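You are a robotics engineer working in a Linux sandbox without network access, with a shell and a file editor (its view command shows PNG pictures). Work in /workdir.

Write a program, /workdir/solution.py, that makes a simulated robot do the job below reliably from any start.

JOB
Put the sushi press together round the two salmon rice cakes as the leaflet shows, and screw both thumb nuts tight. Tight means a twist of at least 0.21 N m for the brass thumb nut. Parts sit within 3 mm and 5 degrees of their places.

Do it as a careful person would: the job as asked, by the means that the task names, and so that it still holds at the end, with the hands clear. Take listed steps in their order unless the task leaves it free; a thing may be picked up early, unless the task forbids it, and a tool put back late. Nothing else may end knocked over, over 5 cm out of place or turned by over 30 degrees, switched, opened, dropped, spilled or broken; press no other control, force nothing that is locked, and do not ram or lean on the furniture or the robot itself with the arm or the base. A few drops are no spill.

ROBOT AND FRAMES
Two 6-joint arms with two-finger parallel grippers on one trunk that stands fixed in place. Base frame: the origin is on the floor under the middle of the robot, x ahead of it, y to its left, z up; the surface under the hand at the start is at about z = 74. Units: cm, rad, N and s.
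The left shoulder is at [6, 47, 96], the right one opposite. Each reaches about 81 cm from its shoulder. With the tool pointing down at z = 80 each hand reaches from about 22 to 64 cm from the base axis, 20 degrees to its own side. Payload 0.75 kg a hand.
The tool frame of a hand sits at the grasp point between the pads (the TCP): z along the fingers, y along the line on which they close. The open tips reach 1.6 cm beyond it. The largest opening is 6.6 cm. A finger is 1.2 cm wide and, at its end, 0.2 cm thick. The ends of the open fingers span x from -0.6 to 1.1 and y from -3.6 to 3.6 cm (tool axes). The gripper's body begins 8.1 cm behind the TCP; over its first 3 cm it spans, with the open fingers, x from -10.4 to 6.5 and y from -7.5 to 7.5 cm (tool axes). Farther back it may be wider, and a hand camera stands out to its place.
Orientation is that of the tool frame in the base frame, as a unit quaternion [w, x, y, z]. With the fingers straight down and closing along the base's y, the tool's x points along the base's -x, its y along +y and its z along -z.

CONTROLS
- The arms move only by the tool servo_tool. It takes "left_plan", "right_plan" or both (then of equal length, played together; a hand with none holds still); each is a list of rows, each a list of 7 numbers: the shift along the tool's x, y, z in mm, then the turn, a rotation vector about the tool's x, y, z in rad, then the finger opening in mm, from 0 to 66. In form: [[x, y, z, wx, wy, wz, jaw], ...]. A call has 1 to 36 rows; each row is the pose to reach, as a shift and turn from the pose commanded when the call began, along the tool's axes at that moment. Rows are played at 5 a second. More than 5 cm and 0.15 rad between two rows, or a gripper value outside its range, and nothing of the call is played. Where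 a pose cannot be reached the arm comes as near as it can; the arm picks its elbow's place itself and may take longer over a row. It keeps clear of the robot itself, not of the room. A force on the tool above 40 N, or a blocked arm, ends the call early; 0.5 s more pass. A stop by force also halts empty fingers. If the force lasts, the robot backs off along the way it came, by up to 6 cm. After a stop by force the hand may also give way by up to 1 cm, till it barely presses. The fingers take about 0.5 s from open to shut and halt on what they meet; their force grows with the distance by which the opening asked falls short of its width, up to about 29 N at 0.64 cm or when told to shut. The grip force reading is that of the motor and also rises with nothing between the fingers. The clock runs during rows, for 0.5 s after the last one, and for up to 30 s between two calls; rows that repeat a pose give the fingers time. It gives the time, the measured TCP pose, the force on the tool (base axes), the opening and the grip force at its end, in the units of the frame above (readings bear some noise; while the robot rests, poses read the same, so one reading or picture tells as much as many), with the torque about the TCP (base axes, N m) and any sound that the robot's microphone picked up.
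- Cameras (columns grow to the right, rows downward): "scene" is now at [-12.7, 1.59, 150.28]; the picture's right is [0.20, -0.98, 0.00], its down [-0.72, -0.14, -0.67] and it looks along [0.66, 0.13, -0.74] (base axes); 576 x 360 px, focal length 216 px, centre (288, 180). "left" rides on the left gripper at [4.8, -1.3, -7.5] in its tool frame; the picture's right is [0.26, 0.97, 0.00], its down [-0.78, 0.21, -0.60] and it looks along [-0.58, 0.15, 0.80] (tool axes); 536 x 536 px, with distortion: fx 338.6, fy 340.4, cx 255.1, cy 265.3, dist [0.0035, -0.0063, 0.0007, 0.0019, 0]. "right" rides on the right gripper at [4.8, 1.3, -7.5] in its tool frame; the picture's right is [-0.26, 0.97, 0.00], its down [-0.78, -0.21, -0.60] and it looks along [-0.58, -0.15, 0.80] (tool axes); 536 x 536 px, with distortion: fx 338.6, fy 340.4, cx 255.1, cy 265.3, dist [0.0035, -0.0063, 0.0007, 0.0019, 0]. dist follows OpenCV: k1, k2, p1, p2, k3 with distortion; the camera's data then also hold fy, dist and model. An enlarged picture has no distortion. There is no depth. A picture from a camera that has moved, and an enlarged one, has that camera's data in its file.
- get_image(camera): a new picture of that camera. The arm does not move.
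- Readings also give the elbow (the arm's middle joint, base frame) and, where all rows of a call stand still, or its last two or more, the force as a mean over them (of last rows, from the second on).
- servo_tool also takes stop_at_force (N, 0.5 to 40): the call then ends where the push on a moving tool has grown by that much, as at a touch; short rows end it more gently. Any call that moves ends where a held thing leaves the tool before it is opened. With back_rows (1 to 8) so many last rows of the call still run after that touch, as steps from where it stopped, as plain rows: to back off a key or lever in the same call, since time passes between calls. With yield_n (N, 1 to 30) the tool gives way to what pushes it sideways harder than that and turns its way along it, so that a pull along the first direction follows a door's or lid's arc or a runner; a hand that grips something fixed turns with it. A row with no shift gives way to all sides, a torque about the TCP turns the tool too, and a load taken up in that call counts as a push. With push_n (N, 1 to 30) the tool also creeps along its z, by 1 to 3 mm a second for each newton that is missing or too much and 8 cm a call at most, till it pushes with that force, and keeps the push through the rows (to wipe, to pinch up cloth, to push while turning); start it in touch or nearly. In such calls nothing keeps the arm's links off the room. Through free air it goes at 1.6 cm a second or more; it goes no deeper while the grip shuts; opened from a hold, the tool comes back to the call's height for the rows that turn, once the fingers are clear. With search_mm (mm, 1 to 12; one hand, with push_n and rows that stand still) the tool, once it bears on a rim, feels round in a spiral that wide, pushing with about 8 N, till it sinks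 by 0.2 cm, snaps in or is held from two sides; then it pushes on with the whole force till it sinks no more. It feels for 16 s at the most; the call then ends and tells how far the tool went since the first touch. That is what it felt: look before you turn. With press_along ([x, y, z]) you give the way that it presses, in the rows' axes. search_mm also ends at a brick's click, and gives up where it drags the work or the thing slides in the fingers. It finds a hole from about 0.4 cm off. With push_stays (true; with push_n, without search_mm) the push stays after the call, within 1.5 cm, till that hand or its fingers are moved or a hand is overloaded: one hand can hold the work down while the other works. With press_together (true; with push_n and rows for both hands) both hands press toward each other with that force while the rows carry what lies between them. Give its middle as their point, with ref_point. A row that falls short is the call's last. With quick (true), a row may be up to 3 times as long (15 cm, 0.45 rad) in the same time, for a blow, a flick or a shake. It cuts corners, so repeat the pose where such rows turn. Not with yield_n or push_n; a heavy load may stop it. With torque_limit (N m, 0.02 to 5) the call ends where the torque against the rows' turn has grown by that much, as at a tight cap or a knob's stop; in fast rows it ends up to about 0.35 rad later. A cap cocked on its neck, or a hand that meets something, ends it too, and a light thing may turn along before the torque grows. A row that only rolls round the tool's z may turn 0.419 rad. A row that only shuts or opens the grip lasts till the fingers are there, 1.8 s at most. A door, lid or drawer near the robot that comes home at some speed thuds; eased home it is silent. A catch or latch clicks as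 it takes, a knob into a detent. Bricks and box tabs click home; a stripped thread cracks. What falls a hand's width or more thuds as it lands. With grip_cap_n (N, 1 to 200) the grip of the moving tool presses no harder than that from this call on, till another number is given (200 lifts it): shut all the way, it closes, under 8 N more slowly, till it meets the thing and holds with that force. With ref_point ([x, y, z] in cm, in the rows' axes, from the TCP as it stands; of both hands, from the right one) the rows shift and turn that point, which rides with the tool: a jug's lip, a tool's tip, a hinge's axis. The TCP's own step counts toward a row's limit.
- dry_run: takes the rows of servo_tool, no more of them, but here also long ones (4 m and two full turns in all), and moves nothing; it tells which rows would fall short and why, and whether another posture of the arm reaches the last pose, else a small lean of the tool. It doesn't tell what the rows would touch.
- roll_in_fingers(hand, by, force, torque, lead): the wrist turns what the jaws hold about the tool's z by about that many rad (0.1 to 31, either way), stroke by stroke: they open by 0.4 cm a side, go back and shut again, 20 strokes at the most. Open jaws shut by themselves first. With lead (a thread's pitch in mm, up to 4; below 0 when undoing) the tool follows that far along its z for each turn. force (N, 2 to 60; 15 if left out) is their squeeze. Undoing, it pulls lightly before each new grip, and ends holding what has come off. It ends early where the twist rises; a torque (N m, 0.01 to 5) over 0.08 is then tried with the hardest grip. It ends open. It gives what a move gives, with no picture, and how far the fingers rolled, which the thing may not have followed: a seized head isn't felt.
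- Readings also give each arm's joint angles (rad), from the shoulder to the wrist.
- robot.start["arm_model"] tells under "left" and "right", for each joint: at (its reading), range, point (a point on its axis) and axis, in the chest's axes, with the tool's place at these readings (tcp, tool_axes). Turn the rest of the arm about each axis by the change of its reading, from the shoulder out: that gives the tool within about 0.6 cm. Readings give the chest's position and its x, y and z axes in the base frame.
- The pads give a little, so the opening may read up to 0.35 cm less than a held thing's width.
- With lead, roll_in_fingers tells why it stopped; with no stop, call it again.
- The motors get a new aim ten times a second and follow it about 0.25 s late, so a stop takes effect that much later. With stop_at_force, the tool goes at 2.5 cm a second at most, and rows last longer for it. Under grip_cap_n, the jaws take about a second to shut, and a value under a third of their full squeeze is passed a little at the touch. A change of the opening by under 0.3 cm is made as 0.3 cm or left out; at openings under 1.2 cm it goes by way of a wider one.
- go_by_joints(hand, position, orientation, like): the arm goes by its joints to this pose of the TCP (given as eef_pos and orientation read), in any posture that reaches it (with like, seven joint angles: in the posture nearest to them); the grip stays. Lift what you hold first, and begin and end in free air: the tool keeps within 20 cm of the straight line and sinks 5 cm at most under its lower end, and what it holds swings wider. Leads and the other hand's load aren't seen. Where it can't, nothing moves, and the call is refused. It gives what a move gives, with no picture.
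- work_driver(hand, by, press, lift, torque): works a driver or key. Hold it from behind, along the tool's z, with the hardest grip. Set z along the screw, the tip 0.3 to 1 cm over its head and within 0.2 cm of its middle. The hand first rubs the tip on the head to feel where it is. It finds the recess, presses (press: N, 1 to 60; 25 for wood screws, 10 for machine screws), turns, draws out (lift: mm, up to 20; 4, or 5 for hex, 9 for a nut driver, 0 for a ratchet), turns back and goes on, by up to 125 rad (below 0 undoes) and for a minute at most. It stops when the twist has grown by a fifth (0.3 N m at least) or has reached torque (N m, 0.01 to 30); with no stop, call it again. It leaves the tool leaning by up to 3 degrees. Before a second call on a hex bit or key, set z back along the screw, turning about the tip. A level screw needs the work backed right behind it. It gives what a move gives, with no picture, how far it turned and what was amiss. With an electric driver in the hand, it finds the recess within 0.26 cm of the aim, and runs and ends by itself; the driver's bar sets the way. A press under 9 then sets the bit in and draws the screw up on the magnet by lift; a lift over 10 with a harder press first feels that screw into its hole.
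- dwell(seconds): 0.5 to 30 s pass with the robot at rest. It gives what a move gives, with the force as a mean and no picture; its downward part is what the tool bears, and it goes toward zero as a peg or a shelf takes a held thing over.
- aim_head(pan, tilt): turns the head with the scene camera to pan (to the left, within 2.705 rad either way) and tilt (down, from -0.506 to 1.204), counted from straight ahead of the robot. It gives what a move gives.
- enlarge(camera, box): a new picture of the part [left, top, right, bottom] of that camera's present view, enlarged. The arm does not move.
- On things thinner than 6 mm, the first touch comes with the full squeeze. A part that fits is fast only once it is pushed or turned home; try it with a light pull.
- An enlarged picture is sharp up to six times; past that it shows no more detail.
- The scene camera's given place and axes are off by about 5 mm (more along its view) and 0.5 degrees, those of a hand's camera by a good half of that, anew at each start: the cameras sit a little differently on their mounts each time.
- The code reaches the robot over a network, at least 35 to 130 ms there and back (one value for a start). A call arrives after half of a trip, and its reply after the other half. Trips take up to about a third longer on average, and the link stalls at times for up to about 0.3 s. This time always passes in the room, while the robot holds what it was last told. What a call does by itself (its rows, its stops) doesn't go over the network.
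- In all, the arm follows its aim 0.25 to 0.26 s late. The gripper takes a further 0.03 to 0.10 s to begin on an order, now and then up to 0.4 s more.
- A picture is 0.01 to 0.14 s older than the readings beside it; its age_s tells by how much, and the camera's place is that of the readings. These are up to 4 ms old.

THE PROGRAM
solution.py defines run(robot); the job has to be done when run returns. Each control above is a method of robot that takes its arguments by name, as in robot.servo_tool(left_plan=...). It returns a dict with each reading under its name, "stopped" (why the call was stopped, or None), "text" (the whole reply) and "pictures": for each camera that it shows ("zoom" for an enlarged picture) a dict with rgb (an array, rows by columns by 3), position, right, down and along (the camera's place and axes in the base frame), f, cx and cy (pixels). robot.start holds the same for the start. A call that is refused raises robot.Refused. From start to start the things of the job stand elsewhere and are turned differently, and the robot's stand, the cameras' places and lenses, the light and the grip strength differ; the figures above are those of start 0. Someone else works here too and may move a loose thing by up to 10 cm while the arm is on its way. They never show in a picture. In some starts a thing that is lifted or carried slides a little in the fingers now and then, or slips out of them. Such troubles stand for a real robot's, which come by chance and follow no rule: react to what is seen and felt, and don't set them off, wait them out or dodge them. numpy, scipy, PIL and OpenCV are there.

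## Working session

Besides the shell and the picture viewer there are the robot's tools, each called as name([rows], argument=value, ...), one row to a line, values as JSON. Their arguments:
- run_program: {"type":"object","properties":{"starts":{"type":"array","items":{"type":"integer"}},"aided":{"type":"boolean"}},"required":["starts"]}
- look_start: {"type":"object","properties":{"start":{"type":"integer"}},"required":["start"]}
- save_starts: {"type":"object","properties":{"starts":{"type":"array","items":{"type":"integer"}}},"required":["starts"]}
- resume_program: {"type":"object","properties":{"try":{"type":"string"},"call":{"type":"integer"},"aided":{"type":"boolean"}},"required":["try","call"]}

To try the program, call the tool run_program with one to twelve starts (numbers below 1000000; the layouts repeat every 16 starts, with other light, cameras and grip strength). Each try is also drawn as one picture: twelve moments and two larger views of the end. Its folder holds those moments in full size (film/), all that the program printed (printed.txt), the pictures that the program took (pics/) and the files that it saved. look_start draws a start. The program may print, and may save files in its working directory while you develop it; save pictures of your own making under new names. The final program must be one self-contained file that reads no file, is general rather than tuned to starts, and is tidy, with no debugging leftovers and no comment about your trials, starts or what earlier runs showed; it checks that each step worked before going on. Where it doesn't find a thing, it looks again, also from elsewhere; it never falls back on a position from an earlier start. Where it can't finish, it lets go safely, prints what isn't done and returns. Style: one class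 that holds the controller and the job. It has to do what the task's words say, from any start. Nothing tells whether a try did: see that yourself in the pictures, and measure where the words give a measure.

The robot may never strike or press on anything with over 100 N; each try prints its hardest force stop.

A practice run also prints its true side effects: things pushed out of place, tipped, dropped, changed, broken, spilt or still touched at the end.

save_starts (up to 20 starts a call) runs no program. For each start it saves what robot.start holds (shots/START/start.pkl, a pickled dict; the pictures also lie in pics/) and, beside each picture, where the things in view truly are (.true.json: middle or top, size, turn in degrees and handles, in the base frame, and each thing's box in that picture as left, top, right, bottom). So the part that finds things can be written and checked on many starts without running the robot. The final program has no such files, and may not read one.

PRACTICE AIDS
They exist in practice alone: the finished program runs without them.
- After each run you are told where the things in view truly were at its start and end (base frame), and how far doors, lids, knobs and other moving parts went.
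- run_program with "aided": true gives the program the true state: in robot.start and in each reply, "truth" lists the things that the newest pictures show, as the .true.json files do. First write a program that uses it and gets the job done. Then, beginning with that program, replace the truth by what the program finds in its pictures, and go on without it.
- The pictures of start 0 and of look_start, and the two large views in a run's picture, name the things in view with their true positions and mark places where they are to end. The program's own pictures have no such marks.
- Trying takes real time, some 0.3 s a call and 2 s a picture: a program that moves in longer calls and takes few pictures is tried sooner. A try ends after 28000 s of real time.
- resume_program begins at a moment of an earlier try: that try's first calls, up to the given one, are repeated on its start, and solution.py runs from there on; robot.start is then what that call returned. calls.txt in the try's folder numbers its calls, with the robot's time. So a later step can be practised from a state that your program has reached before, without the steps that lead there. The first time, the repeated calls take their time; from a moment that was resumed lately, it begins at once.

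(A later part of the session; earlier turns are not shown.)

```bash
cd /workdir; sed -n 400,773p dev/p6_job.py
```

```text
    def take(self, way):
        arm, thing, grip = way.arm, way.thing, way.grip
        arm.tried.append(thing.T @ grip.T)
        self.approach(arm, thing, grip.T)
        T = thing.T @ grip.T
        self.set_jaw(arm, way.opening)
        if way.opening < grip.width + 1:
            self.move(arm, T @ pose(-Z * 3), step=1.0)
            self.settle(arm, T @ pose(-Z * 3), 0.1, 0.15)
        self.move(arm, T @ pose(-Z * 2), T @ pose(-Z * 0.5), step=1.0)
        self.settle(arm, T @ pose(-Z * 0.5), 0.2, 0.3)
        if self.lower(arm, T) > 0.35:
            raise RuntimeError(f"the fingers met something above the {thing.name}")
        self.settle(arm, T, 0.17, 0.1)
        hold = inverse(tool_of(arm)) @ thing.T
        hold[1, 3] -= carry(hold, carry(grip.T, PAD))[1]
        self.set_jaw(arm, 0, grip_cap_n=CAKE_GRIP if thing.name == "cake" else FULL_GRIP)
        self.set_jaw(arm, 0)
        if not -0.3 < grip.width - arm.width < (1.1 if thing.name == "cake" else 0.5):
            raise RuntimeError(f"the grip on the {thing.name} failed")
        arm.load, arm.hold, thing.seat, thing.T = thing, hold, None, tool_of(arm) @ hold
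        self.look(arm, thing, SHAKEN, helpers=True)
        if thing.seen > 25 and thing.support < 0.5:
            arm.load = None
            self.forget(thing)
            raise RuntimeError(f"the {thing.name} is not in the fingers as planned")
        self.move(arm, shifted(tool_of(arm), Z * 1.5), step=1.0)

    def aim_for(self, arm, goal, height=0.0):
        """The tool's pose that has the held part this high above the goal."""
        return shifted(nearest_like(arm.load.model, goal, arm.load.T) @ inverse(arm.hold), Z * height)

    def let_go(self, arm, way_out):
        """Opens the fingers as far as there is room, and draws them away in corrected steps."""
        part, arm.load, T = arm.load, None, tool_of(arm)
        part.model = MODELS[part.name]
        self.set_jaw(arm, best_opening(CAKE_SIDE if part.name == "cake" else arm.width + 0.1, T, bulk(self.things), [0])[0])
        for distance in (0.4, 1.0, 2.0, 4.0):
            self.move(arm, within_reach(arm, shifted(T, way_out * distance)), step=1.0)

    def spot_for(self, arm):
        """The nearest free spot on the table where the arm can leave what it holds, upright if possible."""
        part, others, grip = arm.load, without(self.things, arm.load), Record(T=inverse(arm.hold))
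        fixed, opened = bulk(others), gripper_bulk(arm.width + 1.0)
        for tilt in sorted(release_tilts(part.name)):
            spots = np.array([T for spot in free_spots(part.name, tilt, others, headings(8))
                              for T in (like_poses(part.model, spot) if tilt else [spot])]).reshape(-1, 4, 4)
            costs = holding_costs(arm, [grip], spots, 3.0)[:, 0] + 0.1 * np.linalg.norm(spots[:, :3, 3] - part.T[:3, 3], axis=1)
            for i in np.argsort(costs)[:40]:
                if np.isfinite(costs[i]) and gap_between(opened, spots[i] @ grip.T, fixed, 1, False) > 0.8:
                    return spots[i]
        raise RuntimeError(f"no room to put the {part.name} down")

    def set_down(self, arm, spot):
        thing = arm.load
        self.travel(arm, shifted(spot @ inverse(arm.hold), Z * 2.5))
        self.watch_load(arm, CARRIED)
        self.lower(arm, self.aim_for(arm, spot, -0.6))
        self.let_go(arm, -tool_of(arm)[:3, 2])
        spot = nearest_like(thing.model, spot, thing.T)
        thing.T = nudged(spot, difference(thing.T, spot) * [1, 1, 0, 0, 0, 1])

    def drag(self, way):
        """Draws a part that cannot be gripped into the open, with the shut fingertips pressed on top of it."""
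        arm, part = way.arm, way.thing
        arm.tried.append(part.T @ way.grip.T)
        shift = way.goal[:3, 3] - part.T[:3, 3]
        self.approach(arm, part, way.grip.T)
        self.set_jaw(arm, 0, grip_cap_n=SPINNING_GRIP)
        self.move(arm, part.T @ way.grip.T, step=1.0)
        self.lower(arm, shifted(part.T @ way.grip.T, -Z * 1.6))
        pressing = shifted(tool_of(arm), -Z * DRAG_PRESS)
        self.move(arm, pressing, shifted(pressing, shift), step=0.5)
        self.move(arm, within_reach(arm, shifted(tool_of(arm), Z * 4)), step=1.0)
        part.T = shifted(part.T, shift)

    def put_down(self, way):
        """Moves a thing to a free spot on the table."""
        if way is None:
            raise RuntimeError("no way to move a part on")
        if way.grip.width == 0:
            return self.drag(way)
        self.take(way)
        self.set_down(way.arm, way.goal)

    def goal_of(self, seat):
        """Where a part has to go in. That follows the long boards' slots where these guide it."""
        shift = swing = 0.0
        if seat.name in ("short board", "block"):
            places = [carry(inverse(self.base.T), thing.T[:3, 3]) for thing in self.riders() if thing.name == "long board"]
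            shift = np.mean([x for x, _, _ in places])
            swing = np.mean([-(x - shift) / y for x, y, _ in places]) * (1.0 if seat.name == "short board" else 0.5)
        return self.base.T @ shifted(seat.local @ flat_pose(0, 0, swing, 0), X * shift)

    def watch_load(self, arm, spread=STEADY):
        """Measures how the held part sits in the fingers, searching farther where it seems to have slid."""
        self.look(arm, arm.load, spread, helpers=True)
        if arm.load.support < 0.65:
            self.look(arm, arm.load, SLID, helpers=True)

    def line_up(self, arm, seat, height):
        """Brings the held part over its seat by what the cameras see."""
        for _ in range(4):
            self.settle(arm, self.aim_for(arm, self.goal_of(seat), height), 0.08, 0.25)
            self.watch_load(arm)
            if arm.load.support < 0.5:
                raise RuntimeError(f"the {seat.name} is not in the fingers as it was")
            off = difference(self.aim_for(arm, self.goal_of(seat), height), tool_of(arm))
            if length(off[:2]) < 0.15 and abs(off[2]) < 0.4 and length(off[3:]) < 0.015:
                return

    def sinks_to(self, arm, seat, height, dither):
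        """Lowers the held part, and tells whether it got there without catching or pushing a board aside."""
        left = self.lower(arm, shifted(self.aim_for(arm, self.goal_of(seat), height), dither))
        self.watch_load(arm, SHAKEN)
        off = mismatch(arm.load.model, arm.load.T, shifted(self.goal_of(seat), Z * height))
        leaning = [max(np.hypot(*thing.T[:2, 2]), 0.55 - thing.support) for thing in self.riders()
                   if thing.name == "long board" and thing.seen > 40]
        self.note("sink", height, "left", left, "off", off, np.array(leaning))  # DEV
        return left < 0.25 and off < 0.4 and max(leaning, default=0) < 0.05

    def insert(self, arm, seat):
        """Lowers the held part into its seat. Where it catches, it is lifted and tried again."""
        stages = [seat.entry - 0.45, seat.drop] if seat.entry > 2 else [seat.drop]
        station = self.base.T
        for attempt in range(7):
            if mismatch(self.base.model, self.base.T, station) > 1.0:
                raise RuntimeError(f"the {seat.name} pushes the base along")
            self.line_up(arm, seat, seat.entry + 0.7)
            dither = turn(Z * 2.4 * attempt) @ X * 0.03 * max(0, attempt - 2)
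            if all(self.sinks_to(arm, seat, height, dither) for height in stages):
                return self.line_up(arm, seat, seat.drop) if seat.name == "cake" else None
            self.move(arm, self.aim_for(arm, self.goal_of(seat), seat.entry + 1.0), step=0.7)
        raise RuntimeError(f"the {seat.name} does not go in")

    def fit_part(self, way, seat):
        arm, part = way.arm, way.thing
        self.take(way)
        self.travel(arm, shifted(way.goal @ inverse(arm.hold), Z * (seat.entry + 2.5)))
        self.watch_from_aside(self.other(arm), part)
        self.watch_load(arm, CARRIED)
        self.insert(arm, seat)
        self.let_go(arm, Z)
        self.set_jaw(arm, FULL_OPENING)
        part.T = self.home_of(part, seat)
        self.look(arm, part, DROPPED_IN, helpers=True)
        self.note("seated", difference(part.T, self.home_of(part, seat)) * [1, 1, 1, 57, 57, 57], part.support)  # DEV
        if part.support < 0.5 or not self.is_home(part, seat, 0.33):
            if part.support < 0.7:
                self.forget(part)
            raise RuntimeError(f"the {seat.name} did not go home")
        part.seat = seat

    def twist(self, arm, nut, angle, pitch=0.0, wound=False):
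        """Turns the tool clockwise about the nut's axis, and gives the torque with which it then holds."""
        step = -angle * np.r_[Z * pitch / (2 * np.pi), Z]
        path = [nudged(tool_of(arm), step * share, nut.T[:3, 3]) for share in np.linspace(0, 1, 2 + int(abs(angle) / 0.135))[1:]]
        self.follow([arm], [path + path[-1:] * 3], wound)
        return -arm.wrench[3:] @ forward(arm, arm.q)[0][:3, 2]

    def turn_home(self, arm, nut, friction):
        """One slow stroke. Tells whether the torque rose to that of a tight nut."""
        self.set_jaw(arm, 0, grip_cap_n=FULL_GRIP)
        missing = NUT_TORQUE
        while missing > 0 and roll_of(arm) > -2.7:
            missing = NUT_TORQUE + friction - self.twist(arm, nut, np.clip(missing, 0.04, 0.27), THREAD_PITCH, True)
            self.note("turn", arm.q[5], arm.width, NUT_TORQUE - missing)  # DEV
        return missing <= 0

    def screw_down(self, nut):
        """Spins the nut down its stud with a light grip, stroke by stroke, and tightens it by the wrist's torque."""
        def grip(height):
            line = nut.T[:3, 3] - arm.shoulder
            return tool_pose(nut.T[:3, 3] + Z * (0.75 + height), np.arctan2(line[1], line[0]) + STROKE / 2, 0, TURNING_PAD)

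        arm = min(self.arms, key=lambda arm: holding_costs(arm, TURNING_GRIPS, [nut.T], 4.0).min())
        self.travel(arm, within_reach(arm, grip(4)))
        self.set_jaw(arm, 4.4)
        sweep = [thing for yaw in headings(12) for thing in gripper_things(tool_of(arm) @ flat_pose(0, 0, yaw, 2), arm.width)]
        self.watch_from_aside(self.other(arm), nut, sweep)
        self.look(arm, nut, ON_STUD, helpers=True)
        self.move(arm, grip(1.5), grip(0.2), step=0.7)
        frictions = []
        for _ in range(16):
            self.look(arm, nut, ON_STUD, helpers=True)
            sunk = (self.base.T @ nut.seat.local)[2, 3] - nut.T[2, 3]
            self.note("nut", sunk, nut.support, np.array(frictions))  # DEV
            if nut.support < 0.4:
                raise RuntimeError("the nut is not on its stud")
            self.settle(arm, grip(0), 0.08, 0.05)
            self.set_jaw(arm, 0, grip_cap_n=SPINNING_GRIP)
            self.set_jaw(arm, 0)
            if abs(arm.width - 2 * NUT_RADIUS) > 0.4:
                raise RuntimeError("the grip on the nut failed")
            if sunk < THREAD_LENGTH - 0.16:
                frictions.append(self.twist(arm, nut, STROKE, THREAD_PITCH))
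            else:
                nut.tight = self.turn_home(arm, nut, np.clip(np.median(frictions or 0.05), 0.02, 0.12))
            self.set_jaw(arm, 4.4)
            if nut.tight:
                return self.move(arm, within_reach(arm, shifted(tool_of(arm), Z * 4)), step=1.0)
            if sunk > THREAD_LENGTH + NUT_BOSS * 0.75:
                nut.seat, nut.T = None, nut.T @ pose(Z * (NUT_HEIGHT + NUT_BOSS), turn(X * np.pi))
                raise RuntimeError("the nut is upside down, and spins freely")
            self.twist(arm, nut, roll_of(arm) - STROKE / 2)
        raise RuntimeError("the nut does not get tight")

    # ------------------------------------------------------------ steps

    def way_to_table(self, part, station, keep_clear=()):
        seat = part.seat or next(seat for seat in self.open_seats() if seat.name == part.name)
        others = without(self.things, part)
        return way_to_table(self.arms, part, seat, station, others, keep_clear) or way_to_drag(self.arms, part, others)

    def slide_base(self, path):
        """Slides the base along the path, each hand holding one post."""
        base = self.base
        holds = []
        for arm in self.arms:
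            post = max((pose(X * x) for x in (POST_X, -POST_X)), key=lambda T: arm.side * (base.T @ T)[1, 3])
            costs = holding_costs(arm, POST_GRIPS, [T @ post for T in path], 1.0).max(axis=0) + grip_costs(POST_GRIPS)
            fixed, opened = bulk(self.things), gripper_bulk(4.0)
            for k in np.argsort(costs)[:30]:
                costs[k] += tightness(gap_between(opened, base.T @ post @ POST_GRIPS[k].T, fixed, 1.0), 1.0) - 100
            holds.append(post @ POST_GRIPS[int(np.argmin(costs))].T)
            self.approach(arm, base, holds[-1])
            self.set_jaw(arm, 4.0)
        for arm, hold in zip(self.arms, holds):
            self.move(arm, base.T @ hold, step=1.0)
            self.settle(arm, base.T @ hold, 0.15, 0.3)
            self.set_jaw(arm, 0, grip_cap_n=FULL_GRIP)
            if abs(arm.width - 2 * POST_RADIUS) > 0.5:
                raise RuntimeError("the grip on a post failed")
        self.follow(self.arms, [[T @ hold for T in path] for hold in holds])
        for _ in range(2):
            self.follow(self.arms, [[path[-1] @ hold] for hold in holds], wound=True)
        self.put_base_at(path[-1])
        for arm in self.arms:
            self.set_jaw(arm, 4.0)
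            self.move(arm, tool_of(arm) @ pose(-Z * 7), step=1.5)

    def fill(self, seat):
        goals, grips = like_poses(MODELS[seat.name], self.goal_of(seat)), grips_for(seat)
        parts = [thing for thing in self.loose() if thing.name == seat.name]
        parts = list(filter(self.is_on_base, parts)) or parts
        ways = [best_way(self.arms, part, goals, np.zeros(len(goals)), grips, without(self.things, part), seat.entry + 2.5,
                         seat.drop) for part in parts]
        way = min(filter(None, ways), key=lambda way: way.cost, default=None)
        self.note("way", seat.name, way and (way.arm.name, way.cost, way.grip.cost))  # DEV
        if way is not None and way.cost < 12:
            return self.fit_part(way, seat)
        relays = [self.way_to_table(part, self.base.T) for part in parts]
        relay = min(filter(None, relays), key=lambda way: way.cost, default=None)
        self.note("relay", relay and (relay.arm.name, relay.cost, relay.goal[:3, 3]))  # DEV
        if way is not None and (relay is None or way.cost < relay.cost + 3):
            return self.fit_part(way, seat)
        self.put_down(relay)

    def prepare(self):
        for arm in self.arms:
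            self.go_to_park(arm)
        self.call("aim_head", pan=0.08, tilt=0.86)
        self.head.T = camera_pose(self.call("get_image", camera="scene")["pictures"]["scene"])
        for arm in self.arms:
            self.calibrate_mount(arm)

    def take_stock(self):
        """Looks over the table with the hands out of the way, and seeks whatever is missing."""
        for arm in self.outermost_first():
            self.park(arm)
        if self.is_missing("base"):
            self.first_scan()
        else:
            self.scan()
        for name in ["base", "platter", *RESTS]:
            while self.is_missing(name) and self.search(name, thoroughly=False):
                pass
        for name in ["base"] + [seat.name for seat in self.open_seats()[:1]]:
            if self.is_missing(name) and not self.search(name, thoroughly=True) and name not in [t.name for t in self.loose()]:
                self.troubles += MOST_TROUBLES // 3
                raise RuntimeError(f"a {name} is not to be found")

    def slack_nuts(self):
        return [thing for thing in self.riders() if thing.name == "nut" and not thing.tight]

    def in_the_way(self, seat):
        """The parts on the base that belong to later steps and keep the seat from being filled, the latest first."""
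        later = list(RESTS)[list(RESTS).index(seat.name) + 1:]
        cakes = [thing for thing in self.riders() if thing.name == "cake"]
        parts = without(self.things, *cakes) if len(cakes) < WANTED["cake"] else self.things
        return [thing for name in reversed(later) for thing in parts if thing.name == name and self.is_on_base(thing)]

    def next_step(self):
        self.take_stock()
        seats = self.open_seats()
        if self.slack_nuts():
            return self.screw_down(self.slack_nuts()[0])
        if not seats:
            self.finished = True
            return
        for part in self.in_the_way(seats[0])[:1]:
            if part.tight:
                raise RuntimeError(f"a {seats[0].name} is out of place under the nuts")
            return self.put_down(self.way_to_table(part, self.base.T))
        slide = best_slide(self.arms, self.base, seats, self.loose())
        if slide is None:
            self.fill(seats[0])
        elif slide.blockers:
            swept = [new_thing("base", T) for T in slide.path[::3] + slide.path[-1:]]
            self.put_down(self.way_to_table(slide.blockers[0], slide.path[-1], swept))
        else:
            self.slide_base(slide.path)

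    # ------------------------------------------------------------ troubles

    def attempt(self, action, *arguments):
        """Does an action, and tells whether it went through."""
        try:
            action(*arguments)
            return True
        except Exception as trouble:
            print(f"Trouble: {trouble}.")
            self.trouble(trouble)  # DEV
            return False

    def free_hand(self, arm):
        """Sets down what the hand still holds, and takes the hand up and away."""
        self.set_jaw(arm, arm.jaw)
        if arm.load is not None and arm.width < 0.5:
            self.forget(arm.load)
            arm.load = None
        if arm.load is not None:
            self.move(arm, within_reach(arm, shifted(tool_of(arm), Z * 5)), step=1.0)
            self.set_down(arm, self.spot_for(arm))
        elif not is_parked(arm):
            self.set_jaw(arm, max(arm.jaw, arm.width + 0.6))
            self.move(arm, within_reach(arm, tool_of(arm) @ pose(-Z * 4)), step=1.0)
        self.park(arm)

    def abandon(self, arm):
        """The last resort: lowers what the hand holds onto whatever is below it, and leaves straight up."""
        if arm.load is not None:
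            self.attempt(self.lower, arm, shifted(tool_of(arm), -Z * 25))
            self.forget(arm.load)
            arm.load = None
        self.set_jaw(arm, arm.width + 1.0)
        self.send([arm], [line_of_poses([arm.command, shifted(arm.command, Z * max(0, 98 - arm.command[2, 3]))], 2.0)])
        self.go_to_park(arm)

    def clear_hands(self):
        busy = self.outermost_first()
        for action in (self.free_hand, self.free_hand, self.free_hand, self.abandon):
            busy = [arm for arm in busy if not self.attempt(action, arm)]

    def work(self):
        for _ in range(MOST_STEPS):
            if not self.attempt(self.next_step):
                self.troubles += 1
                self.clear_hands()
            if self.finished or self.troubles >= MOST_TROUBLES:
                return

    def run(self):
        if any(self.attempt(self.prepare) for _ in range(2)):
            self.work()
        if self.finished:
            return print("The press is together, and both nuts are tight.")
        self.clear_hands()
        undone = [f"fitting a {seat.name}" for seat in self.open_seats()] + ["tightening a nut"] * len(self.slack_nuts())
        print("Not done:", ", ".join(undone or ["the last check"]))


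def run(robot):
    SushiPressJob(robot).run()
```

```bash
cd /workdir; cat dev/p4_arm.py; cat dev/nt.sh; cat dev/t_sim.py; cat dev/res.sh; ls
```

```text
from p3_find import *  # DEV
# ---------------------------------------------------------------- arms

HANDS = ("left", "right")
JOINTS = [0, 1, 3, 4, 5, 6]
ARM_LINK, WRIST_TO_TOOL, FARTHEST = 30.3, 20.0, 59.3


def new_arm(start, hand):
    """An arm's six moving joints, and what is believed about it.

    .error holds the offsets of the joint readings and a remaining step of the tool; .doubt is its covariance.
    """
    description, chest = start["arm_model"][hand], np.array(start["chest position"])
    at, limits, points, axes = (np.array(description[key], float)[JOINTS] for key in ("at", "range", "point", "axis"))
    return Record(name=hand, side=1 if hand == "left" else -1, at=at, limits=limits, points=points + chest, axes=unit(axes),
                  tool=pose(description["tcp"] + chest, nearest_rotation(description["tool_axes"])),
                  shoulder=points[1] + chest, q=at, command=None, jaw=FULL_OPENING, width=FULL_OPENING, error=np.zeros(12),
                  doubt=np.diag(np.square([0.012, 0.015, 0.025, 0.035, 0.035, 0.05, 0.6, 0.6, 0.2, 0.003, 0.003, 0.003])),
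                  mount=inverse(pose_in(start, hand)) @ camera_pose(start["pictures"][hand]), load=None, hold=None,
                  tried=[])


def pose_in(reply, hand):
    return pose(reply[hand + "_eef_pos"], Rotation.from_quat(np.roll(reply[hand + "_orientation"], -1)).as_matrix())


def forward(arm, q):
    """The tool's pose at these joint angles, and its Jacobian (shift, then turn)."""
    R, p, axes, points = np.eye(3), np.zeros(3), np.empty((6, 3)), np.empty((6, 3))
    for j in range(6):
        axes[j], points[j] = R @ arm.axes[j], R @ arm.points[j] + p
        R = R @ turn(arm.axes[j] * (q[j] - arm.at[j]))
        p = points[j] - R @ arm.points[j]
    T = pose(p, R) @ arm.tool
    return T, np.c_[np.cross(axes, T[:3, 3] - points), axes].T


def joints_for(arm, T, q):
    """Joint angles near q that put the tool at T, and how far (cm) they miss it."""
    scale = np.array([1, 1, 1, 20, 20, 20.0])
    for _ in range(30):
        reached, J = forward(arm, q)
        miss = difference(T, reached) * scale
        if length(miss) < 0.003:
            break
        J = J * scale[:, None]
        step = np.linalg.solve(J.T @ J + 0.3 * np.eye(6), J.T @ miss)
        q = np.clip(q + step / max(1.0, np.abs(step).max() / 0.4), *arm.limits.T)
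    return q, length(miss)


def tool_of(arm, q=None):
    """Where the tool is believed to be in truth, now or at the joint readings q."""
    return nudged(forward(arm, (arm.q if q is None else q) + arm.error[:6])[0], arm.error[6:])


def readings_for(arm, T, q):
    """The joint readings near q at which the tool is truly at T."""
    true, miss = joints_for(arm, nudged(T, -arm.error[6:]), q + arm.error[:6])
    return true - arm.error[:6], miss


def posture_for(arm, T, near=None):
    """The joint readings for T with the elbow up and the wrist bent forward, or None."""
    line = wrist_of(T) - arm.shoulder
    guesses = [np.array([np.arctan2(line[1], line[0]), 0, 1.8, 0, 1.2, roll]) for roll in (0, 2, -2)]
    solutions = (readings_for(arm, T, guess) for guess in (guesses if near is None else [near]))
    return next((q for q, miss in solutions if miss < 0.1 and q[4] > 0.1), None)


def roll_of(arm):
    """How far the wrist is rolled anticlockwise, seen from behind the tool."""
    return arm.side * arm.q[5]


def friction_band(arm, q):
    """Middle and half width of the band in which each joint comes to rest, counted from its command."""
    beyond = length((wrist_of(forward(arm, q)[0]) - arm.shoulder)[:2]) - 45
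    return (np.array([0, 17.5 + 0.33 * beyond, 6, 0, 0, 0]) / 1000, np.array([2.5, 11.5 + 0.15 * beyond, 5.5, 1, 1.5, 1]) / 1000)


def error_gain(arm):
    return np.hstack([forward(arm, arm.q + arm.error[:6])[1], np.eye(6)])


def add_doubt(arm, shift, swing):
    arm.doubt[6:, 6:] += covariance_of([shift] * 3 + [swing] * 3)


def hand_freedom(arm, bodies):
    gain = error_gain(arm)
    return freedom(bodies, tool_of(arm)[:3, 3], gain @ arm.doubt @ gain.T)


def learn_from(arm, free):
    """Shares out what a fit found about the tool's pose among the arm's errors."""
    share = arm.doubt @ error_gain(arm).T @ np.linalg.inv(free.covariance)
    arm.error = arm.error + share @ free.total
    arm.shoulder = arm.points[1] + arm.error[6:9]
    arm.doubt = arm.doubt - share @ (free.covariance - free.remaining) @ share.T
    add_doubt(arm, 0.04, 0.002)


def wrist_of(T):
    return T[..., :3, 3] - WRIST_TO_TOOL * T[..., :3, 2]


def strain(arm, T, headroom=0.0):
    """A cost for stretching and twisting to the tool poses T; infinite where they are out of reach."""
    line = wrist_of(T) - arm.shoulder
    distance = np.linalg.norm(line, axis=-1)
    stretch = np.maximum(distance, np.linalg.norm(line + Z * headroom, axis=-1))
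    across = unit(np.cross(Z, line))
    sag = np.sqrt(np.maximum(ARM_LINK ** 2 - distance ** 2 / 4, 0))[..., None]
    forearm = unit(line / 2 - sag * np.cross(unit(line), across))
    bend = np.arccos(np.clip(np.sum(forearm * T[..., :3, 2], axis=-1), -1, 1))
    hinge = unit(np.cross(forearm, T[..., :3, 2]))
    roll, twist = (np.arccos(np.clip(np.sum(hinge * axis, axis=-1), -1, 1)) for axis in (across, T[..., :3, 1]))
    cost = ((np.maximum(stretch - 53, 0) / 3.5) ** 2 + (twist / 1.7) ** 4 + (roll / 1.3) ** 4
            + (np.maximum(0.6 - bend, 0) / 0.2) ** 2)
    elbow_height = line[..., 2] - ARM_LINK * forearm[..., 2]
    possible = (stretch < FARTHEST) & (np.linalg.norm(line[..., :2], axis=-1) > 17) & (elbow_height > 6.5)
    return np.where(possible & (twist < 2.6) & (roll < 2.0) & (bend > 0.2) & (bend < 2.05), cost, np.inf)


def within_reach(arm, T):
    """T, drawn level toward the shoulder as far as the arm's length demands."""
    line = wrist_of(T) - arm.shoulder
    spare = np.sqrt((FARTHEST - 0.3) ** 2 - line[2] ** 2) - length(line[:2])
    return shifted(T, min(spare, 0) * unit(line * [1, 1, 0]))


def arm_things(arm):
    return gripper_things(tool_of(arm), arm.width)
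#!/bin/bash
# nt.sh RUNDIRPREFIX [pattern]: notes without moves
cat /workdir/runs/$1*/notes.txt | grep -v "${2:-   mv\|>> lower\|>> take\|>> line_up\|^  }" | sed 's/ t=[0-9]* w=[0-9]*//; s/np.float64//g; s/  */ /g; s/\([0-9]\.[0-9][0-9]\)[0-9][0-9]*/\1/g' | cut -c1-190
"""kinematic stand-in for the robot: tests planning and routes on the true layouts"""
from t_plan import layout
from p6_job import *
import pickle,sys,time,traceback
np.set_printoptions(linewidth=200,precision=1,suppress=True)
class S(SushiPressJob):
    rows=0; worst=0; loud=False
    def note(s,*a): pass
    def trouble(s,e): print([f.name for f in traceback.extract_tb(e.__traceback__)][2:],end=' ')
    def call(s,control,**k): return {'stopped':None}
    def go_to_park(s,a): a.q=posture_for(a,parked(a)); a.command=parked(a)
    def follow(s,arms,paths,wound=False,**k):
        s.rows+=max(map(len,paths))
        for a,p in zip(arms,paths):
            for T in p:
                q,miss=readings_for(a,T,a.q)
                if miss>0.3: print(f'MISS({a.name[0]} {miss:.1f} {q})',end=' ')
                if miss>1.5: raise RuntimeError('cannot reach')
                s.worst=max(s.worst,np.abs(q-a.q).max()); a.q=q
            a.command=tool_of(a)
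            if a.load is not None: a.load.T=tool_of(a)@a.hold
    def set_jaw(s,a,o,**k):
        a.jaw=min(o,FULL_OPENING); a.width=a.jaw if o else s.expect
    def take(s,way): s.expect=way.grip.width; super().take(way)
    def put_down(s,w):
        if w: 
            tl=lambda T:np.degrees(np.arccos(-T[2,2]))*np.sign(-T[2,0])
            print(f'[{w.thing.name} {w.arm.name[0]} c={w.cost:.1f} {np.degrees(tilt_of(w.thing.T)):.0f}->{np.degrees(tilt_of(w.goal)):.0f} w{w.grip.width:.1f}+{w.opening-w.grip.width:.1f} tool {tl(w.thing.T@w.grip.T):.0f}->{tl(w.goal@w.grip.T):.0f}]',end=' ')
        super().put_down(w)
        if 30<np.degrees(tilt_of(w.thing.T))<50: w.thing.T=flat_pose(*w.thing.T[:2,3],0.3)
        if 120<np.degrees(tilt_of(w.thing.T))<140: w.thing.T=flat_pose(*w.thing.T[:2,3],yaw_of(w.thing.T),0)@resting_pose(w.thing.name,90)
    def slide_base(s,path):
        s.expect=1.7; T=s.base.T; super().slide_base(path); print('SLIDE',s.base.T[:2,3],end=' ')
    def look(s,*a,**k):
        for t in s.things: t.support,t.seen=1,100
    def scan(s,*a,**k): pass
    def lower(s,arm,T,*a,**k):
        s.follow([arm],[[T]]); return 0
    def screw_down(s,nut): nut.tight=True
    def fit_part(s,w,seat):
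        print(f'{seat.name[:3]} {w.arm.name[0]} {w.cost:.1f}+{w.opening-w.grip.width:.1f}',end='; '); super().fit_part(w,seat)
    def watch_from_aside(s,*a):
        r=super().watch_from_aside(*a)
        if not r: print('NOWATCH',end=' ')
        return r
def new(l):
    j=S(Record(start=pickle.load(open(f'/workdir/shots/{l}/start.pkl','rb')),Refused=KeyError)); j.things=layout(l); j.head.T=camera_pose(j.robot.start['pictures']['scene'])
    for a in j.arms: j.go_to_park(a)
    return j
if __name__=='__main__':
  for l in map(int,sys.argv[1:]):
    t0=time.time(); print('\n',l,end=' '); j=new(l); j.work()
    print('rows',j.rows,'jump',round(j.worst,2),'time',round(time.time()-t0,1))
#!/bin/bash
# res.sh RUN N : solution.py resumes from snapshot N of RUN;  res.sh : plain dev run
if [ -z "$1" ]; then printf "import sys; sys.path.insert(0,'/workdir/dev')\nfrom devjob import run\n" > /workdir/solution.py
else printf "import sys; sys.path.insert(0,'/workdir/dev')\nimport devjob\ndef run(robot): devjob.resume('$1',$2)(robot)\n" > /workdir/solution.py; fi
dev
pics
runs
shots
solution.py
start0
```

```bash
cd /workdir; dev/nt.sh 042_start472 | grep -v "^sink\|^turn\|^nut \|^look\|^fit" | head -120; ls runs/042_start472 | head -40
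```

```text
[0] drops []
[1] TEXT go_by_joints 
[10] first 15 [('leaflet', [(0.59, 0), (0.59, 0), (0.59, 0), (0.59, 0)]), ('platter', [(0.64, 0), (0.64, 0), (0.64, 0), (0.63, 0)])]
[10] >> put_down 
[11] TEXT servo_tool left joints allow a turn about the tool's z of: [2.09, -3.84]
[12] look l hand [-0.39 0.71 0.13] [-0.7 3.5 2.9] 
[14] look l hand [ 0.03 -0.03 -0.05] [-0. 0. 0.1] 
[18] grip left 2.9
[19] grip left 2.9
[21] look l hand [-0.06 -0. -0.03] [ 0.2 -0. 0. ] part [0. 0.07 0.03] [ 0.2 -0.1 0. ] 1.0 241 obs [ 0. 0.04 -0. ] [ 0. -0. -0.1] 
[26] look l hand [-0.23 0.25 -0.06] [ 0. -0.1 0.1] part [ 0.03 -0.01 -0. ] [-0.9 0.1 -0. ] 1.0 202 obs [0. 0. 0.] [0. 0. 0.] 
[47] scan 15 ca0.85 []
[47] >> slide_base 
[49] look l hand [ 0.08 -0.05 -0.02] [-0.2 -0.3 -0.2] le0.7
[51] look l hand [-0.02 0.01 -0. ] [ 0. -0. 0.] 
[53] TEXT servo_tool right joints allow a turn about the tool's z of: [3.31, -2.79]
[54] look r hand [-0.69 0.64 0.29] [ 0.8 -0.9 -0.1] le0.5
[56] look r hand [-0.04 -0.03 -0.05] [0.1 0. 0. ] le0.6
[60] grip left 1.64
[62] grip right 1.64
[63] TEXT servo_tool left joints allow a turn about the tool's z of: [3.66, -2.26] | right joints allow a turn about the tool's z of: [4.01, -2.09]
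[77] scan 15 []
[77] way long board ('left', (1.20), (0.79))
[77] >> fit_part long board
[79] look l hand [-0.05 0. 0.14] [0.2 0.2 0.2] 
[81] look l hand [-0.05 0.01 0.02] [-0. -0. -0.] 
[85] grip left 1.1
[86] grip left 1.1
[88] look l hand [ 0.05 -0. -0.02] [-0. 0. 0.1] part [-0.01 0.02 0.1 ] [ 0.2 -0. -0.1] 1.0 222 obs [0. 0. 0.] [0. 0. 0.] 
[94] look l hand [ 0.11 -0. -0.05] [-0. 0.2 -0.2] part [ 0. -0.01 0.01] [-0.1 0.2 -0. ] 0.96 374 obs [-0.04 -0. -0.26] [-0.2 -0.1 -0.4] 
[98] look l hand [-0.01 -0.04 -0.02] [-0.1 -0.1 -0. ] part [ 0. -0. -0.04] [-0.1 0. 0. ] 0.96 375 obs [ 0.01 -0. 0. ] [ 0.1 -0. -0. ] 
[106] look l hand [0. 0.01 0.01] [ 0. 0.1 -0. ] part [ 0.01 -0. 0.03] [-0.2 -0.2 0. ] 0.99 227 obs [ 0.02 0.02 -0.01] [-0. -0. -0.1] 
[106] sink 0.0 left -0.02 off 0.11 []
[115] look l hand [-0. 0.02 -0.01] [ 0. -0. 0.] part [ 0.07 -0.07 0.02] [-0.1 0.1 -0. ] 0.97 275 obs [-0.02 -0. -0. ] [-0.1 0. 0.1] 
[115] seated [ 0.06 -0.08 0.02 -0.11 0.15 0.03] 0.96
[123] scan 15 []
[123] way long board ('left', (2.57), (0.79))
[123] >> fit_part long board
[125] look l hand [-0.12 -0.02 0. ] [ 0.2 -0.1 0. ] 
[127] look l hand [ 0.02 -0.01 0. ] [-0. -0. 0.1] 
[131] grip left 1.08
[132] grip left 1.08
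[134] look l hand [ 0.04 0.01 -0.02] [0. 0. 0.] part [-0.01 0.04 0.08] [ 0.2 -0.3 0. ] 1.0 156 obs [0. 0. 0.] [0. 0. 0.] 
[140] look l hand [0.08 0. 0.01] [-0.1 -0.1 -0.1] part [ 0. -0.01 -0.02] [-0.2 -0.3 0. ] 0.99 366 obs [0.26 0.1 0.33] [0.2 0.5 0.2] 
[148] look l hand [-0. -0.02 -0.02] [-0. 0. -0.] part [ 0. -0.01 -0. ] [0. 0.1 0. ] 0.99 363 obs [-0. 0.02 -0.02] [0.1 0. 0. ] 
[155] look l hand [-0.02 -0. 0.01] [-0. 0. -0.] part [-0. 0.01 0.02] [ 0. -0.1 0. ] 1.0 182 obs [-0.02 0.01 -0.01] [ 0. -0. 0.1] 
[155] sink 0.0 left -0.04 off 0.07 [0.]
[164] look l hand [-0.01 -0. 0.01] [-0.1 -0.1 0. ] part [ 0.01 0.03 -0.01] [ 0.1 -0.1 0.2] 0.99 246 obs [ 0. -0.01 0.01] [-0. -0.1 -0. ] le0.6
[164] seated [ 0.02 0.03 -0.01 0.05 -0.14 0.14] 0.99
[172] scan 15 []
[172] way cake ('right', (2.61), (1.29))
[172] >> fit_part cake
[174] look r hand [-0.19 0.02 0.11] [-0.3 -0.1 0.1] 
[176] look r hand [-0.03 0.01 0. ] [-0.1 -0. -0. ] 
[180] grip right 4.2
[181] grip right 4.2
[183] look r hand [ 0.07 -0.02 -0.07] [ 0.1 0.2 -0.1] part [ 0.01 -0.15 -0.04] [ 0.2 0. -0. ] 0.93 74 obs [ 0. -0.01 0. ] [-0. 0. -0.3] 
[189] look r hand [ 0.1 -0.06 -0.08] [ 0.3 -0.2 -0. ] part [-0.11 -0.02 0.04] [-0.7 0.4 0. ] 0.98 93 obs [0.08 0.1 0.05] [ 0.1 0.1 -0. ] 
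[198] look r hand [ 0.02 -0.03 0.02] [-0.1 0.3 -0.1] part [-0.01 -0.01 0. ] [ 0. 0.1 -0. ] 0.96 92 obs [-0.01 -0. -0.02] [ 0. 0. -0.] 
[205] look r hand [-0.04 0.02 -0.02] [0. 0.1 0. ] part [-0.02 0. 0. ] [-0.2 0.2 -0.1] 0.98 92 obs [-0. -0. 0.03] [-0. -0. 0.] nu0.7
[205] sink 3.74 left -0.21 off 0.26 [0.01 0.01]
[216] look r hand [-0.04 0.04 -0.02] [0. 0. 0.] part [0.01 0. 0.03] [-0. 0. -0.1] 0.9 50 obs [-0.03 0.01 -0.02] [ 0. 0.1 -0. ] 
[216] sink 0.15 left -0.16 off 0.17 [0.01 0. ]
[219] look r hand [-0. 0. -0.] [0. 0. 0.] part [ 0. -0. 0.01] [ 0. 0. -0.] 0.84 49 obs [-0.01 0. -0.01] [-0. 0. 0.] 
[228] look r hand [ 0.05 -0.01 -0.01] [-0. -0.1 0. ] part [-0.07 0.01 -0.03] [-0.5 -0. -0.4] 0.96 107 obs [ 0.02 -0.01 0.02] [-0.1 -0.1 -0. ] 
[228] seated [-0.07 -0.01 -0.03 -0.46 -0.04 -0.38] 0.96
[236] scan 15 sh0.83 []
[236] way cake ('right', (8.46), (1.73))
[236] >> fit_part cake
[238] look r hand [-0.29 -0.07 0.19] [0.4 0.3 0.3] 
[240] look r hand [ 0.05 -0.01 -0.13] [ 0.2 -0.1 0. ] 
[245] grip right 4.19
[246] grip right 4.16
[248] look r hand [-0.01 -0. 0.01] [0.1 0.1 0. ] part [ 0.02 -0. 0.05] [ 0.2 -0.5 0. ] 1.0 52 obs [-0.04 -0. 0. ] [-0. 0. -0.] 
[254] look r hand [0.24 0.1 0.03] [-0.5 -0.5 -0.1] part [-0.03 -0. -0.02] [-0.2 0.5 0.1] 0.98 89 obs [ 0. 0.06 -0.01] [-0. -0. 0.] 
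[264] look r hand [-0. 0.02 -0.01] [-0. 0. -0.] part [-0.03 -0.01 0.04] [ 0. -0.2 0.1] 0.98 84 obs [-0.03 -0.01 0. ] [-0. 0. -0.1] 
[273] look r hand [-0.01 0.02 0.02] [-0. -0. -0.] part [ 0.01 0. -0.01] [-0.1 0. -0. ] 0.96 92 obs [0.01 0.01 0. ] [ 0. -0. 0.1] 
[280] look r hand [ 0.02 0.02 -0.02] [-0. 0. 0.] part [ 0. -0. 0.01] [ 0.3 -0.1 0.1] 0.95 81 obs [-0.02 -0.01 0.01] [ 0. 0. -0.1] 
[280] sink 3.74 left -0.39 off 0.41 [0.02 0.01]
[291] look r hand [-0.01 -0.02 0.01] [-0. -0. -0.] part [ 0.01 0. -0.01] [ 0.1 0. -0.1] 0.99 88 obs [ 0.01 0.02 -0.01] [0.1 0. 0.1] 
[297] look r hand [ 0.01 0.01 -0.03] [ 0.1 -0. -0. ] part [-0. 0. -0.] [-0.1 0. 0. ] 0.92 85 obs [-0. -0.01 0.01] [ 0. 0. -0.] 
[297] sink 3.74 left 0.02 off 0.21 [0.01 0.01]
[308] look r hand [-0.04 0.03 -0.01] [-0. 0. -0.] part [-0.04 -0. 0.02] [ 0.1 -0.2 -0.1] 0.96 51 obs [-0.02 -0.02 0. ] [-0. -0.1 -0. ] 
[308] sink 0.15 left -0.07 off 0.08 [0. 0.]
[311] look r hand [-0.02 -0.01 -0.06] [-0. 0. -0.] part [ 0.02 0.01 -0. ] [-0. 0.1 -0. ] 0.98 52 obs [-0.02 -0.01 -0. ] [ 0. -0.1 -0. ] 
[320] look r hand [ 0.04 -0.02 0.08] [-0. -0. -0.] part [-0.02 -0.11 -0.02] [-0.2 -0.3 -0.6] 0.96 99 obs [-0. -0. 0.01] [-0. -0. -0.] 
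[320] seated [-0.02 -0.11 -0.02 -0.24 -0.29 -0.59] 0.96
[328] scan 15 []
[328] way short board ('left', (3.24), (0.79))
[328] >> fit_part short board
[330] look l hand [-0.1 -0.03 -0.04] [-0.2 -0. 0.1] 
[332] look l hand [0.05 0.01 0.01] [0.1 0. 0. ] 
[337] grip left 1.08
[338] grip left 1.08
[340] look l hand [ 0.07 -0.04 -0.07] [-0.1 0.1 -0.2] part [ 0.01 -0. 0.06] [-0. -0.1 0.1] 0.98 111 obs [0. 0. 0.] [0. 0. 0.] 
[346] look l hand [0.06 0.06 0.03] [0.1 0. 0. ] part [ 0.02 0. -0.51] [ 0.4 -0.2 0.2] 0.98 208 obs [-0.07 -0.02 -0.04] [ 0.1 -0.5 0. ] 
[352] look l hand [ 0.02 -0. -0.04] [ 0.1 -0. 0.1] part [-0.05 -0.05 -0.43] [ 0.1 0.4 -0.1] 0.94 169 obs [-0.02 0.04 0.06] [-0. -0. -0.1] 
[358] look l hand [-0.02 -0.01 0.03] [-0.1 0. -0.1] part [ 0.01 0.02 -0.08] [-0. -0.2 -0. ] 0.94 193 obs [-0.01 -0.02 -0.02] [0. 0. 0.] ca0.7
[364] look l hand [ 0.01 -0.01 0. ] [-0.1 0. -0.1] part [ 0.01 0.02 -0.08] [-0.2 -0.2 -0. ] 0.97 152 obs [-0.03 -0. -0.01] [-0. -0.1 0.1] ca0.7
[364] sink 3.74 left -0.30 off 0.44 [0. 0.01]
[375] look l hand [0.01 0.01 0.02] [-0. -0.1 0.1] part [ 0. 0. -0.01] [ 0. -0.1 0. ] 0.97 196 obs [ 0.01 -0.01 -0.02] [-0.1 0. -0.1] ca0.7
[380] look l hand [-0.01 -0.02 -0. ] [-0. 0. -0.1] part [ 0.01 0.01 -0.02] [-0.2 0.1 0. ] 0.96 165 obs [-0.02 -0.01 0.01] [-0. -0. 0.1] ca0.7
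[380] sink 3.74 left -0.10 off 0.14 [0. 0.]
[390] look l hand [-0. 0. -0.] [-0.1 0.1 0. ] part [ 0.02 0.02 -0.03] [-0. -0.1 0.1] 0.95 112 obs [ 0. 0. -0.] [ 0. -0. 0.] 
[390] sink 1.25 left -0.13 off 0.20 [0. 0.01]
[399] look l hand [-0. -0.01 -0. ] [ 0.1 -0. 0.1] part [-0.07 0.05 0.01] [-0. 0.1 0. ] 0.99 113 obs [ 0.02 0.01 -0.01] [-0. -0. 0.] 
[399] seated [-0.08 0.05 0.01 -0.04 0.07 0.03] 0.99
[407] scan 15 []
[407] way short board ('left', (0.60), (0.19))
[407] >> fit_part short board
[409] look l hand [-0.08 0. 0.09] [-0.2 0.1 0. ] le0.4
[411] look l hand [-0.02 -0.03 -0.02] [ 0.1 -0.1 -0. ] le0.5
[416] grip left 1.08
[417] grip left 1.08
[419] look l hand [0.05 0.01 0.01] [ 0. 0.1 -0. ] part [0.01 0.02 0.01] [ 0.6 -0.1 0. ] 0.95 108 obs [0.05 0.01 0. ] [ 0. -0. -0.2] le0.6
[425] look l hand [ 0.03 0.06 -0.08] [ 0.1 -0.2 0.1] part [ 0.03 -0.01 0.04] [-0. 0.1 0. ] 0.98 247 obs [ 0.09 -0.05 0. ] [0.1 0.2 0.1] le0.6
[435] look l hand [-0.01 -0.05 0.02] [-0. -0. 0.1] part [-0.01 -0. -0. ] [-0.2 0. 0. ] 0.98 226 obs [0. 0.01 0.01] [0.1 0. 0. ] le0.6
[442] look l hand [ 0. 0.03 -0.02] [-0. 0. 0.1] part [ 0. 0.01 -0.02] [0.1 0. 0. ] 0.95 192 obs [ 0.02 -0.02 0. ] [-0.1 -0. -0.1] le0.6
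[442] sink 3.74 left -0.12 off 0.19 [0. 0.]
[451] look l hand [0.01 0.03 0. ] [0. 0. 0.] part [ 0.01 0.01 -0.02] [-0. 0.1 0. ] 0.98 117 obs [0.02 0.01 0.03] [0.1 0.1 0. ] le0.6
calls.txt
film
film.png
notes.txt
ov
pics
printed.txt
snap
solution.py
start.pkl
steps.pkl
```

```bash
cd /workdir; cat dev/devjob.py; cat dev/t_state.py | head -60
```

```text
"""development wrapper: logs calls, fits and notes; snapshots each look for offline replay"""
import re,sys,os,time,traceback,pickle,copy,io
sys.path.insert(0,os.environ.get('SRC','/workdir/dev'))
import p6_job, p3_find, dbg
from p6_job import *
p6_job.MOST_TROUBLES=10; DROPS=[]; SEED=0; LATE=False
np.set_printoptions(linewidth=200,precision=2,suppress=True)
IDS={id(m):('m',n) for n,m in MODELS.items()}|{id(x):('s',i) for i,x in enumerate(SEATS)}
class Pk(pickle.Pickler):
    def persistent_id(s,o): return IDS.get(id(o))
class Un(pickle.Unpickler):
    def persistent_load(s,p): return MODELS[p[1]] if p[0]=='m' else SEATS[p[1]]
def dumps(o):
    b=io.BytesIO(); Pk(b).dump(o); return b.getvalue()
def loads(b): return Un(io.BytesIO(b)).load()
def pack(p): return {**p,'rgb':cv2.imencode('.png',p['rgb'],[cv2.IMWRITE_PNG_COMPRESSION,1])[1]}
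def unpack(p): return {**p,'rgb':cv2.imdecode(p['rgb'],1)}
OWN=('rng','carries','drops','robot','odd','part','f','n','t0','rt','steps','tc','truth','last_fit','pics','out','feed','overview')
class Dev(SushiPressJob):
    verbose=True; out='ov'; feed=None
    def __init__(s,robot):
        s.f=open('notes.txt','w'); os.makedirs('ov',exist_ok=True); os.makedirs('snap',exist_ok=True); s.setup()
        pickle.dump({k:v for k,v in robot.start.items()},open('start.pkl','wb'))
        super().__init__(robot)
        s.rng=np.random.default_rng(int(abs(robot.start['left_eef_pos'][0])*1000)+SEED); s.carries={}
        s.drops=[(n,int(s.rng.integers(1,1+c))) for n,c in (g[s.rng.integers(len(g))] for g in DROPS)]; s.note('drops',s.drops)
    def setup(s):
        s.odd=set(); s.n=0; s.t0=time.time(); s.rt=0; s.steps=[]; s.tc=0; s.truth=None; s.pics=[]
        def fit_(views,subjects,things,freedoms,*a):
            m=p3_find.fit(views,subjects,things,freedoms,*a); s.last_fit=(views,m,freedoms); return m
        p6_job.fit=fit_
    def note(s,*a):
        print(f'[{s.n} t={s.rt:.0f} w={time.time()-s.t0:.0f}]',*[round(float(x),3) if isinstance(x,(float,np.floating)) else x for x in a],file=s.f,flush=True)
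    def call(s,control,**k):
        if s.feed is not None:
            if control not in('get_image','enlarge'): raise KeyboardInterrupt('replay wants to move')
            return {'pictures':{n:unpack(p) for n,p in s.feed.pop(0).items()}}
        t=time.time()
        try: r=super().call(control,**k)
        except s.robot.Refused as e: s.n+=1; s.note('REFUSED',control,e); raise
        s.tc+=time.time()-t; s.n+=1; s.rt=r.get('time',s.rt)
        if control in('get_image','enlarge'): s.pics.append(r['pictures'])
        if r.get('truth'): s.truth=r['truth']
        if r.get('truth'): s.track_truth(r['truth'])
        text=' | '.join(l for l in r['text'].split('\n') if not l.startswith(('left_','right_','chest','head','time','truth')))
        key=re.sub(r'[-0-9.]+','#',text)
        if control not in('get_image','enlarge') and (key not in s.odd or r.get('stopped') or 'sound' in text or 'heard' in text or 'command' in text): s.odd.add(key); s.note('TEXT',control,text[:600])
        return r
    def trouble(s,e):
        s.note('TROUBLE',e,[f.name for f in traceback.extract_tb(e.__traceback__) if 'devjob' not in f.filename][2:])
        if isinstance(e,ValueError): s.note('EXC',traceback.format_exc())
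    def first_scan(s):
        s.snapped('first_scan',(),{}); s.overlay('scan'); s.note('first',len(s.things),[d for d in p3_find.DEBUG if not d[1] or d[1][0][0]<0.7]); p3_find.DEBUG.clear()
    def search(s,name,thoroughly):
        th=thoroughly; s.note('>> search',name,th); pickle.dump((dumps(s.state()),[dict(rgb=v.rgb.astype(np.float16),focal=v.focal,centre=v.centre,size=v.size) for v in s.overview],s.truth),open(f'snap/search{s.n}.pkl','wb'))
        r=super().search(name,th)
        if not r: s.note('search failed',p3_find.DEBUG); p3_find.DEBUG.clear()
        return r
    def track_truth(s,truth):
        for t in truth:
            if t['tilt']>20 and (t['name'],round(t['tilt']/20)) not in s.odd: s.odd.add((t['name'],round(t['tilt']/20))); s.note('TILTED',t['name'],t['centre'],t['yaw'],t['tilt'])
    def follow(s,arms,paths,wound=False,**k):
        before=[tool_of(a) for a in arms]
        super().follow(arms,paths,wound,**k)
        for a,p,b in zip(arms,paths,before):
            s.steps.append((s.n,a.name,len(p),wound,difference(p[-1],b),difference(tool_of(a),p[-1]),a.q.copy(),a.q-joints_for(a,a.command,a.q)[0],a.wrench))
            if s.verbose: s.note('   mv',a.name[0],len(p),'want',difference(p[-1],b)[:3],'err',difference(tool_of(a),p[-1])[:3],np.degrees(difference(tool_of(a),p[-1])[3:]).round(1),'F',a.wrench[:3].round(0))
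    def overlay(s,tag):
        views,m,fr=s.last_fit
        ims=[dbg.overlay(v,None,m) for v in views]
        ims=[cv2.resize(i,None,fx=536/i.shape[0],fy=536/i.shape[0],interpolation=cv2.INTER_AREA) if i.shape[0]>536 else i for i in ims]
        cv2.imwrite(f'{s.out}/{s.n:04d}_{tag}.jpg',np.hstack([np.pad(i,((0,536-i.shape[0]),(0,0),(0,0))) for i in ims])[...,::-1])
    def state(s): return {k:v for k,v in vars(s).items() if k not in OWN}
    def snapped(s,name,a,k):
        b=dumps((s.state(),name,a,k)); s.pics=[]
        try: return getattr(SushiPressJob,name)(s,*a,**k)
        finally:
            if s.feed is None: pickle.dump((b,[{n:pack(p) for n,p in d.items()} for d in s.pics],s.truth,dumps(s.state())),open(f'snap/{s.n}.pkl','wb'))
    def look(s,arm,part=None,*a,**k):
        r=s.snapped('look',(arm,part,*a),k); s.overlay('look')
        fr=s.last_fit[2]; f=lambda x:(x.total[:3],np.degrees(x.total[3:]).round(1))
        s.note('look',arm.name[0],'hand',*f(fr[0]),*(('part',*f([x for x in fr if x.bodies[0] is part][-1]),round(part.support,2),int(part.seen)) if part is not None else ()),
               *(('obs',*f(fr[1])) if k.get('helpers') else ()),' '.join(f'{t.name[:2]}{t.support:.1f}' for t in s.things if t.seen>10 and t.support<0.75))
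        return r
    def scan(s,*a,**k):
        r=s.snapped('scan',a,k); s.overlay('scan')
        s.note('scan',len(s.things),' '.join(f'{t.name[:2]}{t.support:.2f}' for t in s.things if t.support<0.85),p3_find.DEBUG if s.things and len(p3_find.DEBUG)<8 else ''); p3_find.DEBUG.clear()
        return r
    def load_state(s,run,n):
        "the state after snapshot n of that run"
        vars(s).update(loads(pickle.load(open(f'/workdir/runs/{run}/snap/{n}.pkl','rb'))[3]))
        s.n=n
        for t in s.things: t.model=MODELS[t.name]
    def travel(s,arm,T,margin=2.2):
        if arm.load is not None and DROPS and (not LATE or plate_gaps(s.base.T[None],new_thing(arm.load.name,T@arm.hold))[0]<0):
            name=arm.load.name; s.carries[name]=s.carries.get(name,0)+1
            if (name,s.carries[name]) in s.drops:
                fixed=bulk(without(s.things,arm.load)+arm_things(s.other(arm)))
                path=line_of_poses([tool_of(arm),*route(arm,T,s.moving_bulk(arm),fixed,margin)],2.0)
                k=max(1,len(path)-s.rng.integers(1,9)) if LATE else min(len(path)-1,s.rng.integers(5,16)); tip=path[k]
                for _ in range(0 if LATE else 20):
                    c=path[k]@pose(R=turn(s.rng.uniform(-1,1,3)*[0.4,0.7,0]))
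                    if np.isfinite(strain(arm,c)) and gap_between(s.moving_bulk(arm),c,fixed,1)>0.5: tip=c; break
                s.follow([arm],[path[:k+1]+line_of_poses([path[k],tip],2.0)])
                s.note('DROP',name,arm.load.T[:3,3]); s.set_jaw(arm,arm.width+2.5); s.set_jaw(arm,0)
                if s.truth: s.note('LANDED',[(t['centre'],t['yaw'],t['tilt']) for t in s.truth if name.split()[0] in t['name']])
                raise RuntimeError('practice drop of '+name)
        super().travel(arm,T,margin)
    def set_jaw(s,arm,o,**k):
        super().set_jaw(arm,o,**k)
        if o==0: s.note('grip',arm.name,arm.width)
for name in 'drag take put_down fit_part slide_base screw_down line_up lower free_hand'.split():
    def wrap_(name=name):
        orig=getattr(SushiPressJob,name)
        def f(s,*a,**k):
            s.note('>>',name,*[getattr(x,'name',x if isinstance(x,float) else '') for x in a]); return orig(s,*a,**k)
        setattr(Dev,name,f)
    wrap_()
def replay(run,n,quiet=False):
    b,pics,truth,after=pickle.load(open(f'/workdir/runs/{run}/snap/{n}.pkl','rb')); st,name,a,k=loads(b)
    j=Dev.__new__(Dev); j.f=io.StringIO() if quiet else sys.stdout; j.setup(); vars(j).update(st); j.feed=pics; j.n=n; j.out='/tmp/ov'; os.makedirs(j.out,exist_ok=True)
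    j.robot=Record(start=pickle.load(open(f'/workdir/runs/{run}/start.pkl','rb'))); j.truth=truth
    j.part=a[1] if len(a)>1 else None
    getattr(j,name)(*a,**k); return j
def run(robot,script=None):
    j=Dev(robot)
    try: (script or Dev.run)(j)
    except BaseException as e:
        j.note('EXC',traceback.format_exc()); print('EXC',repr(e))
    finally:
        j.note('end'); pickle.dump(j.steps,open('steps.pkl','wb'))
def resume(run_,n,then=lambda j:j.work()):
    def script(j): j.load_state(run_,n); then(j)
    def go(robot):
        robot.start=pickle.load(open(f'/workdir/runs/{run_}/start.pkl','rb')); run(robot,script)
    return go
if __name__=='__main__':
    import glob
    r=glob.glob(f'/workdir/runs/{int(sys.argv[1]):03d}_*')[0].split('/')[-1]
    for n in sys.argv[2:]: replay(r,int(n))
"""loads the state after a snapshot into the kinematic stand-in"""
from t_sim import *
import devjob,glob
def state(run,n):
    run=glob.glob(f'/workdir/runs/{run}*')[0]
    j=S(Record(start=pickle.load(open(f'{run}/start.pkl','rb')),Refused=KeyError))
    b,pics,truth,after=pickle.load(open(f'{run}/snap/{n}.pkl','rb'))
    vars(j).update(devjob.loads(after)); j.truth=truth
    for t in j.things: t.model=MODELS[t.name]
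    return j
```

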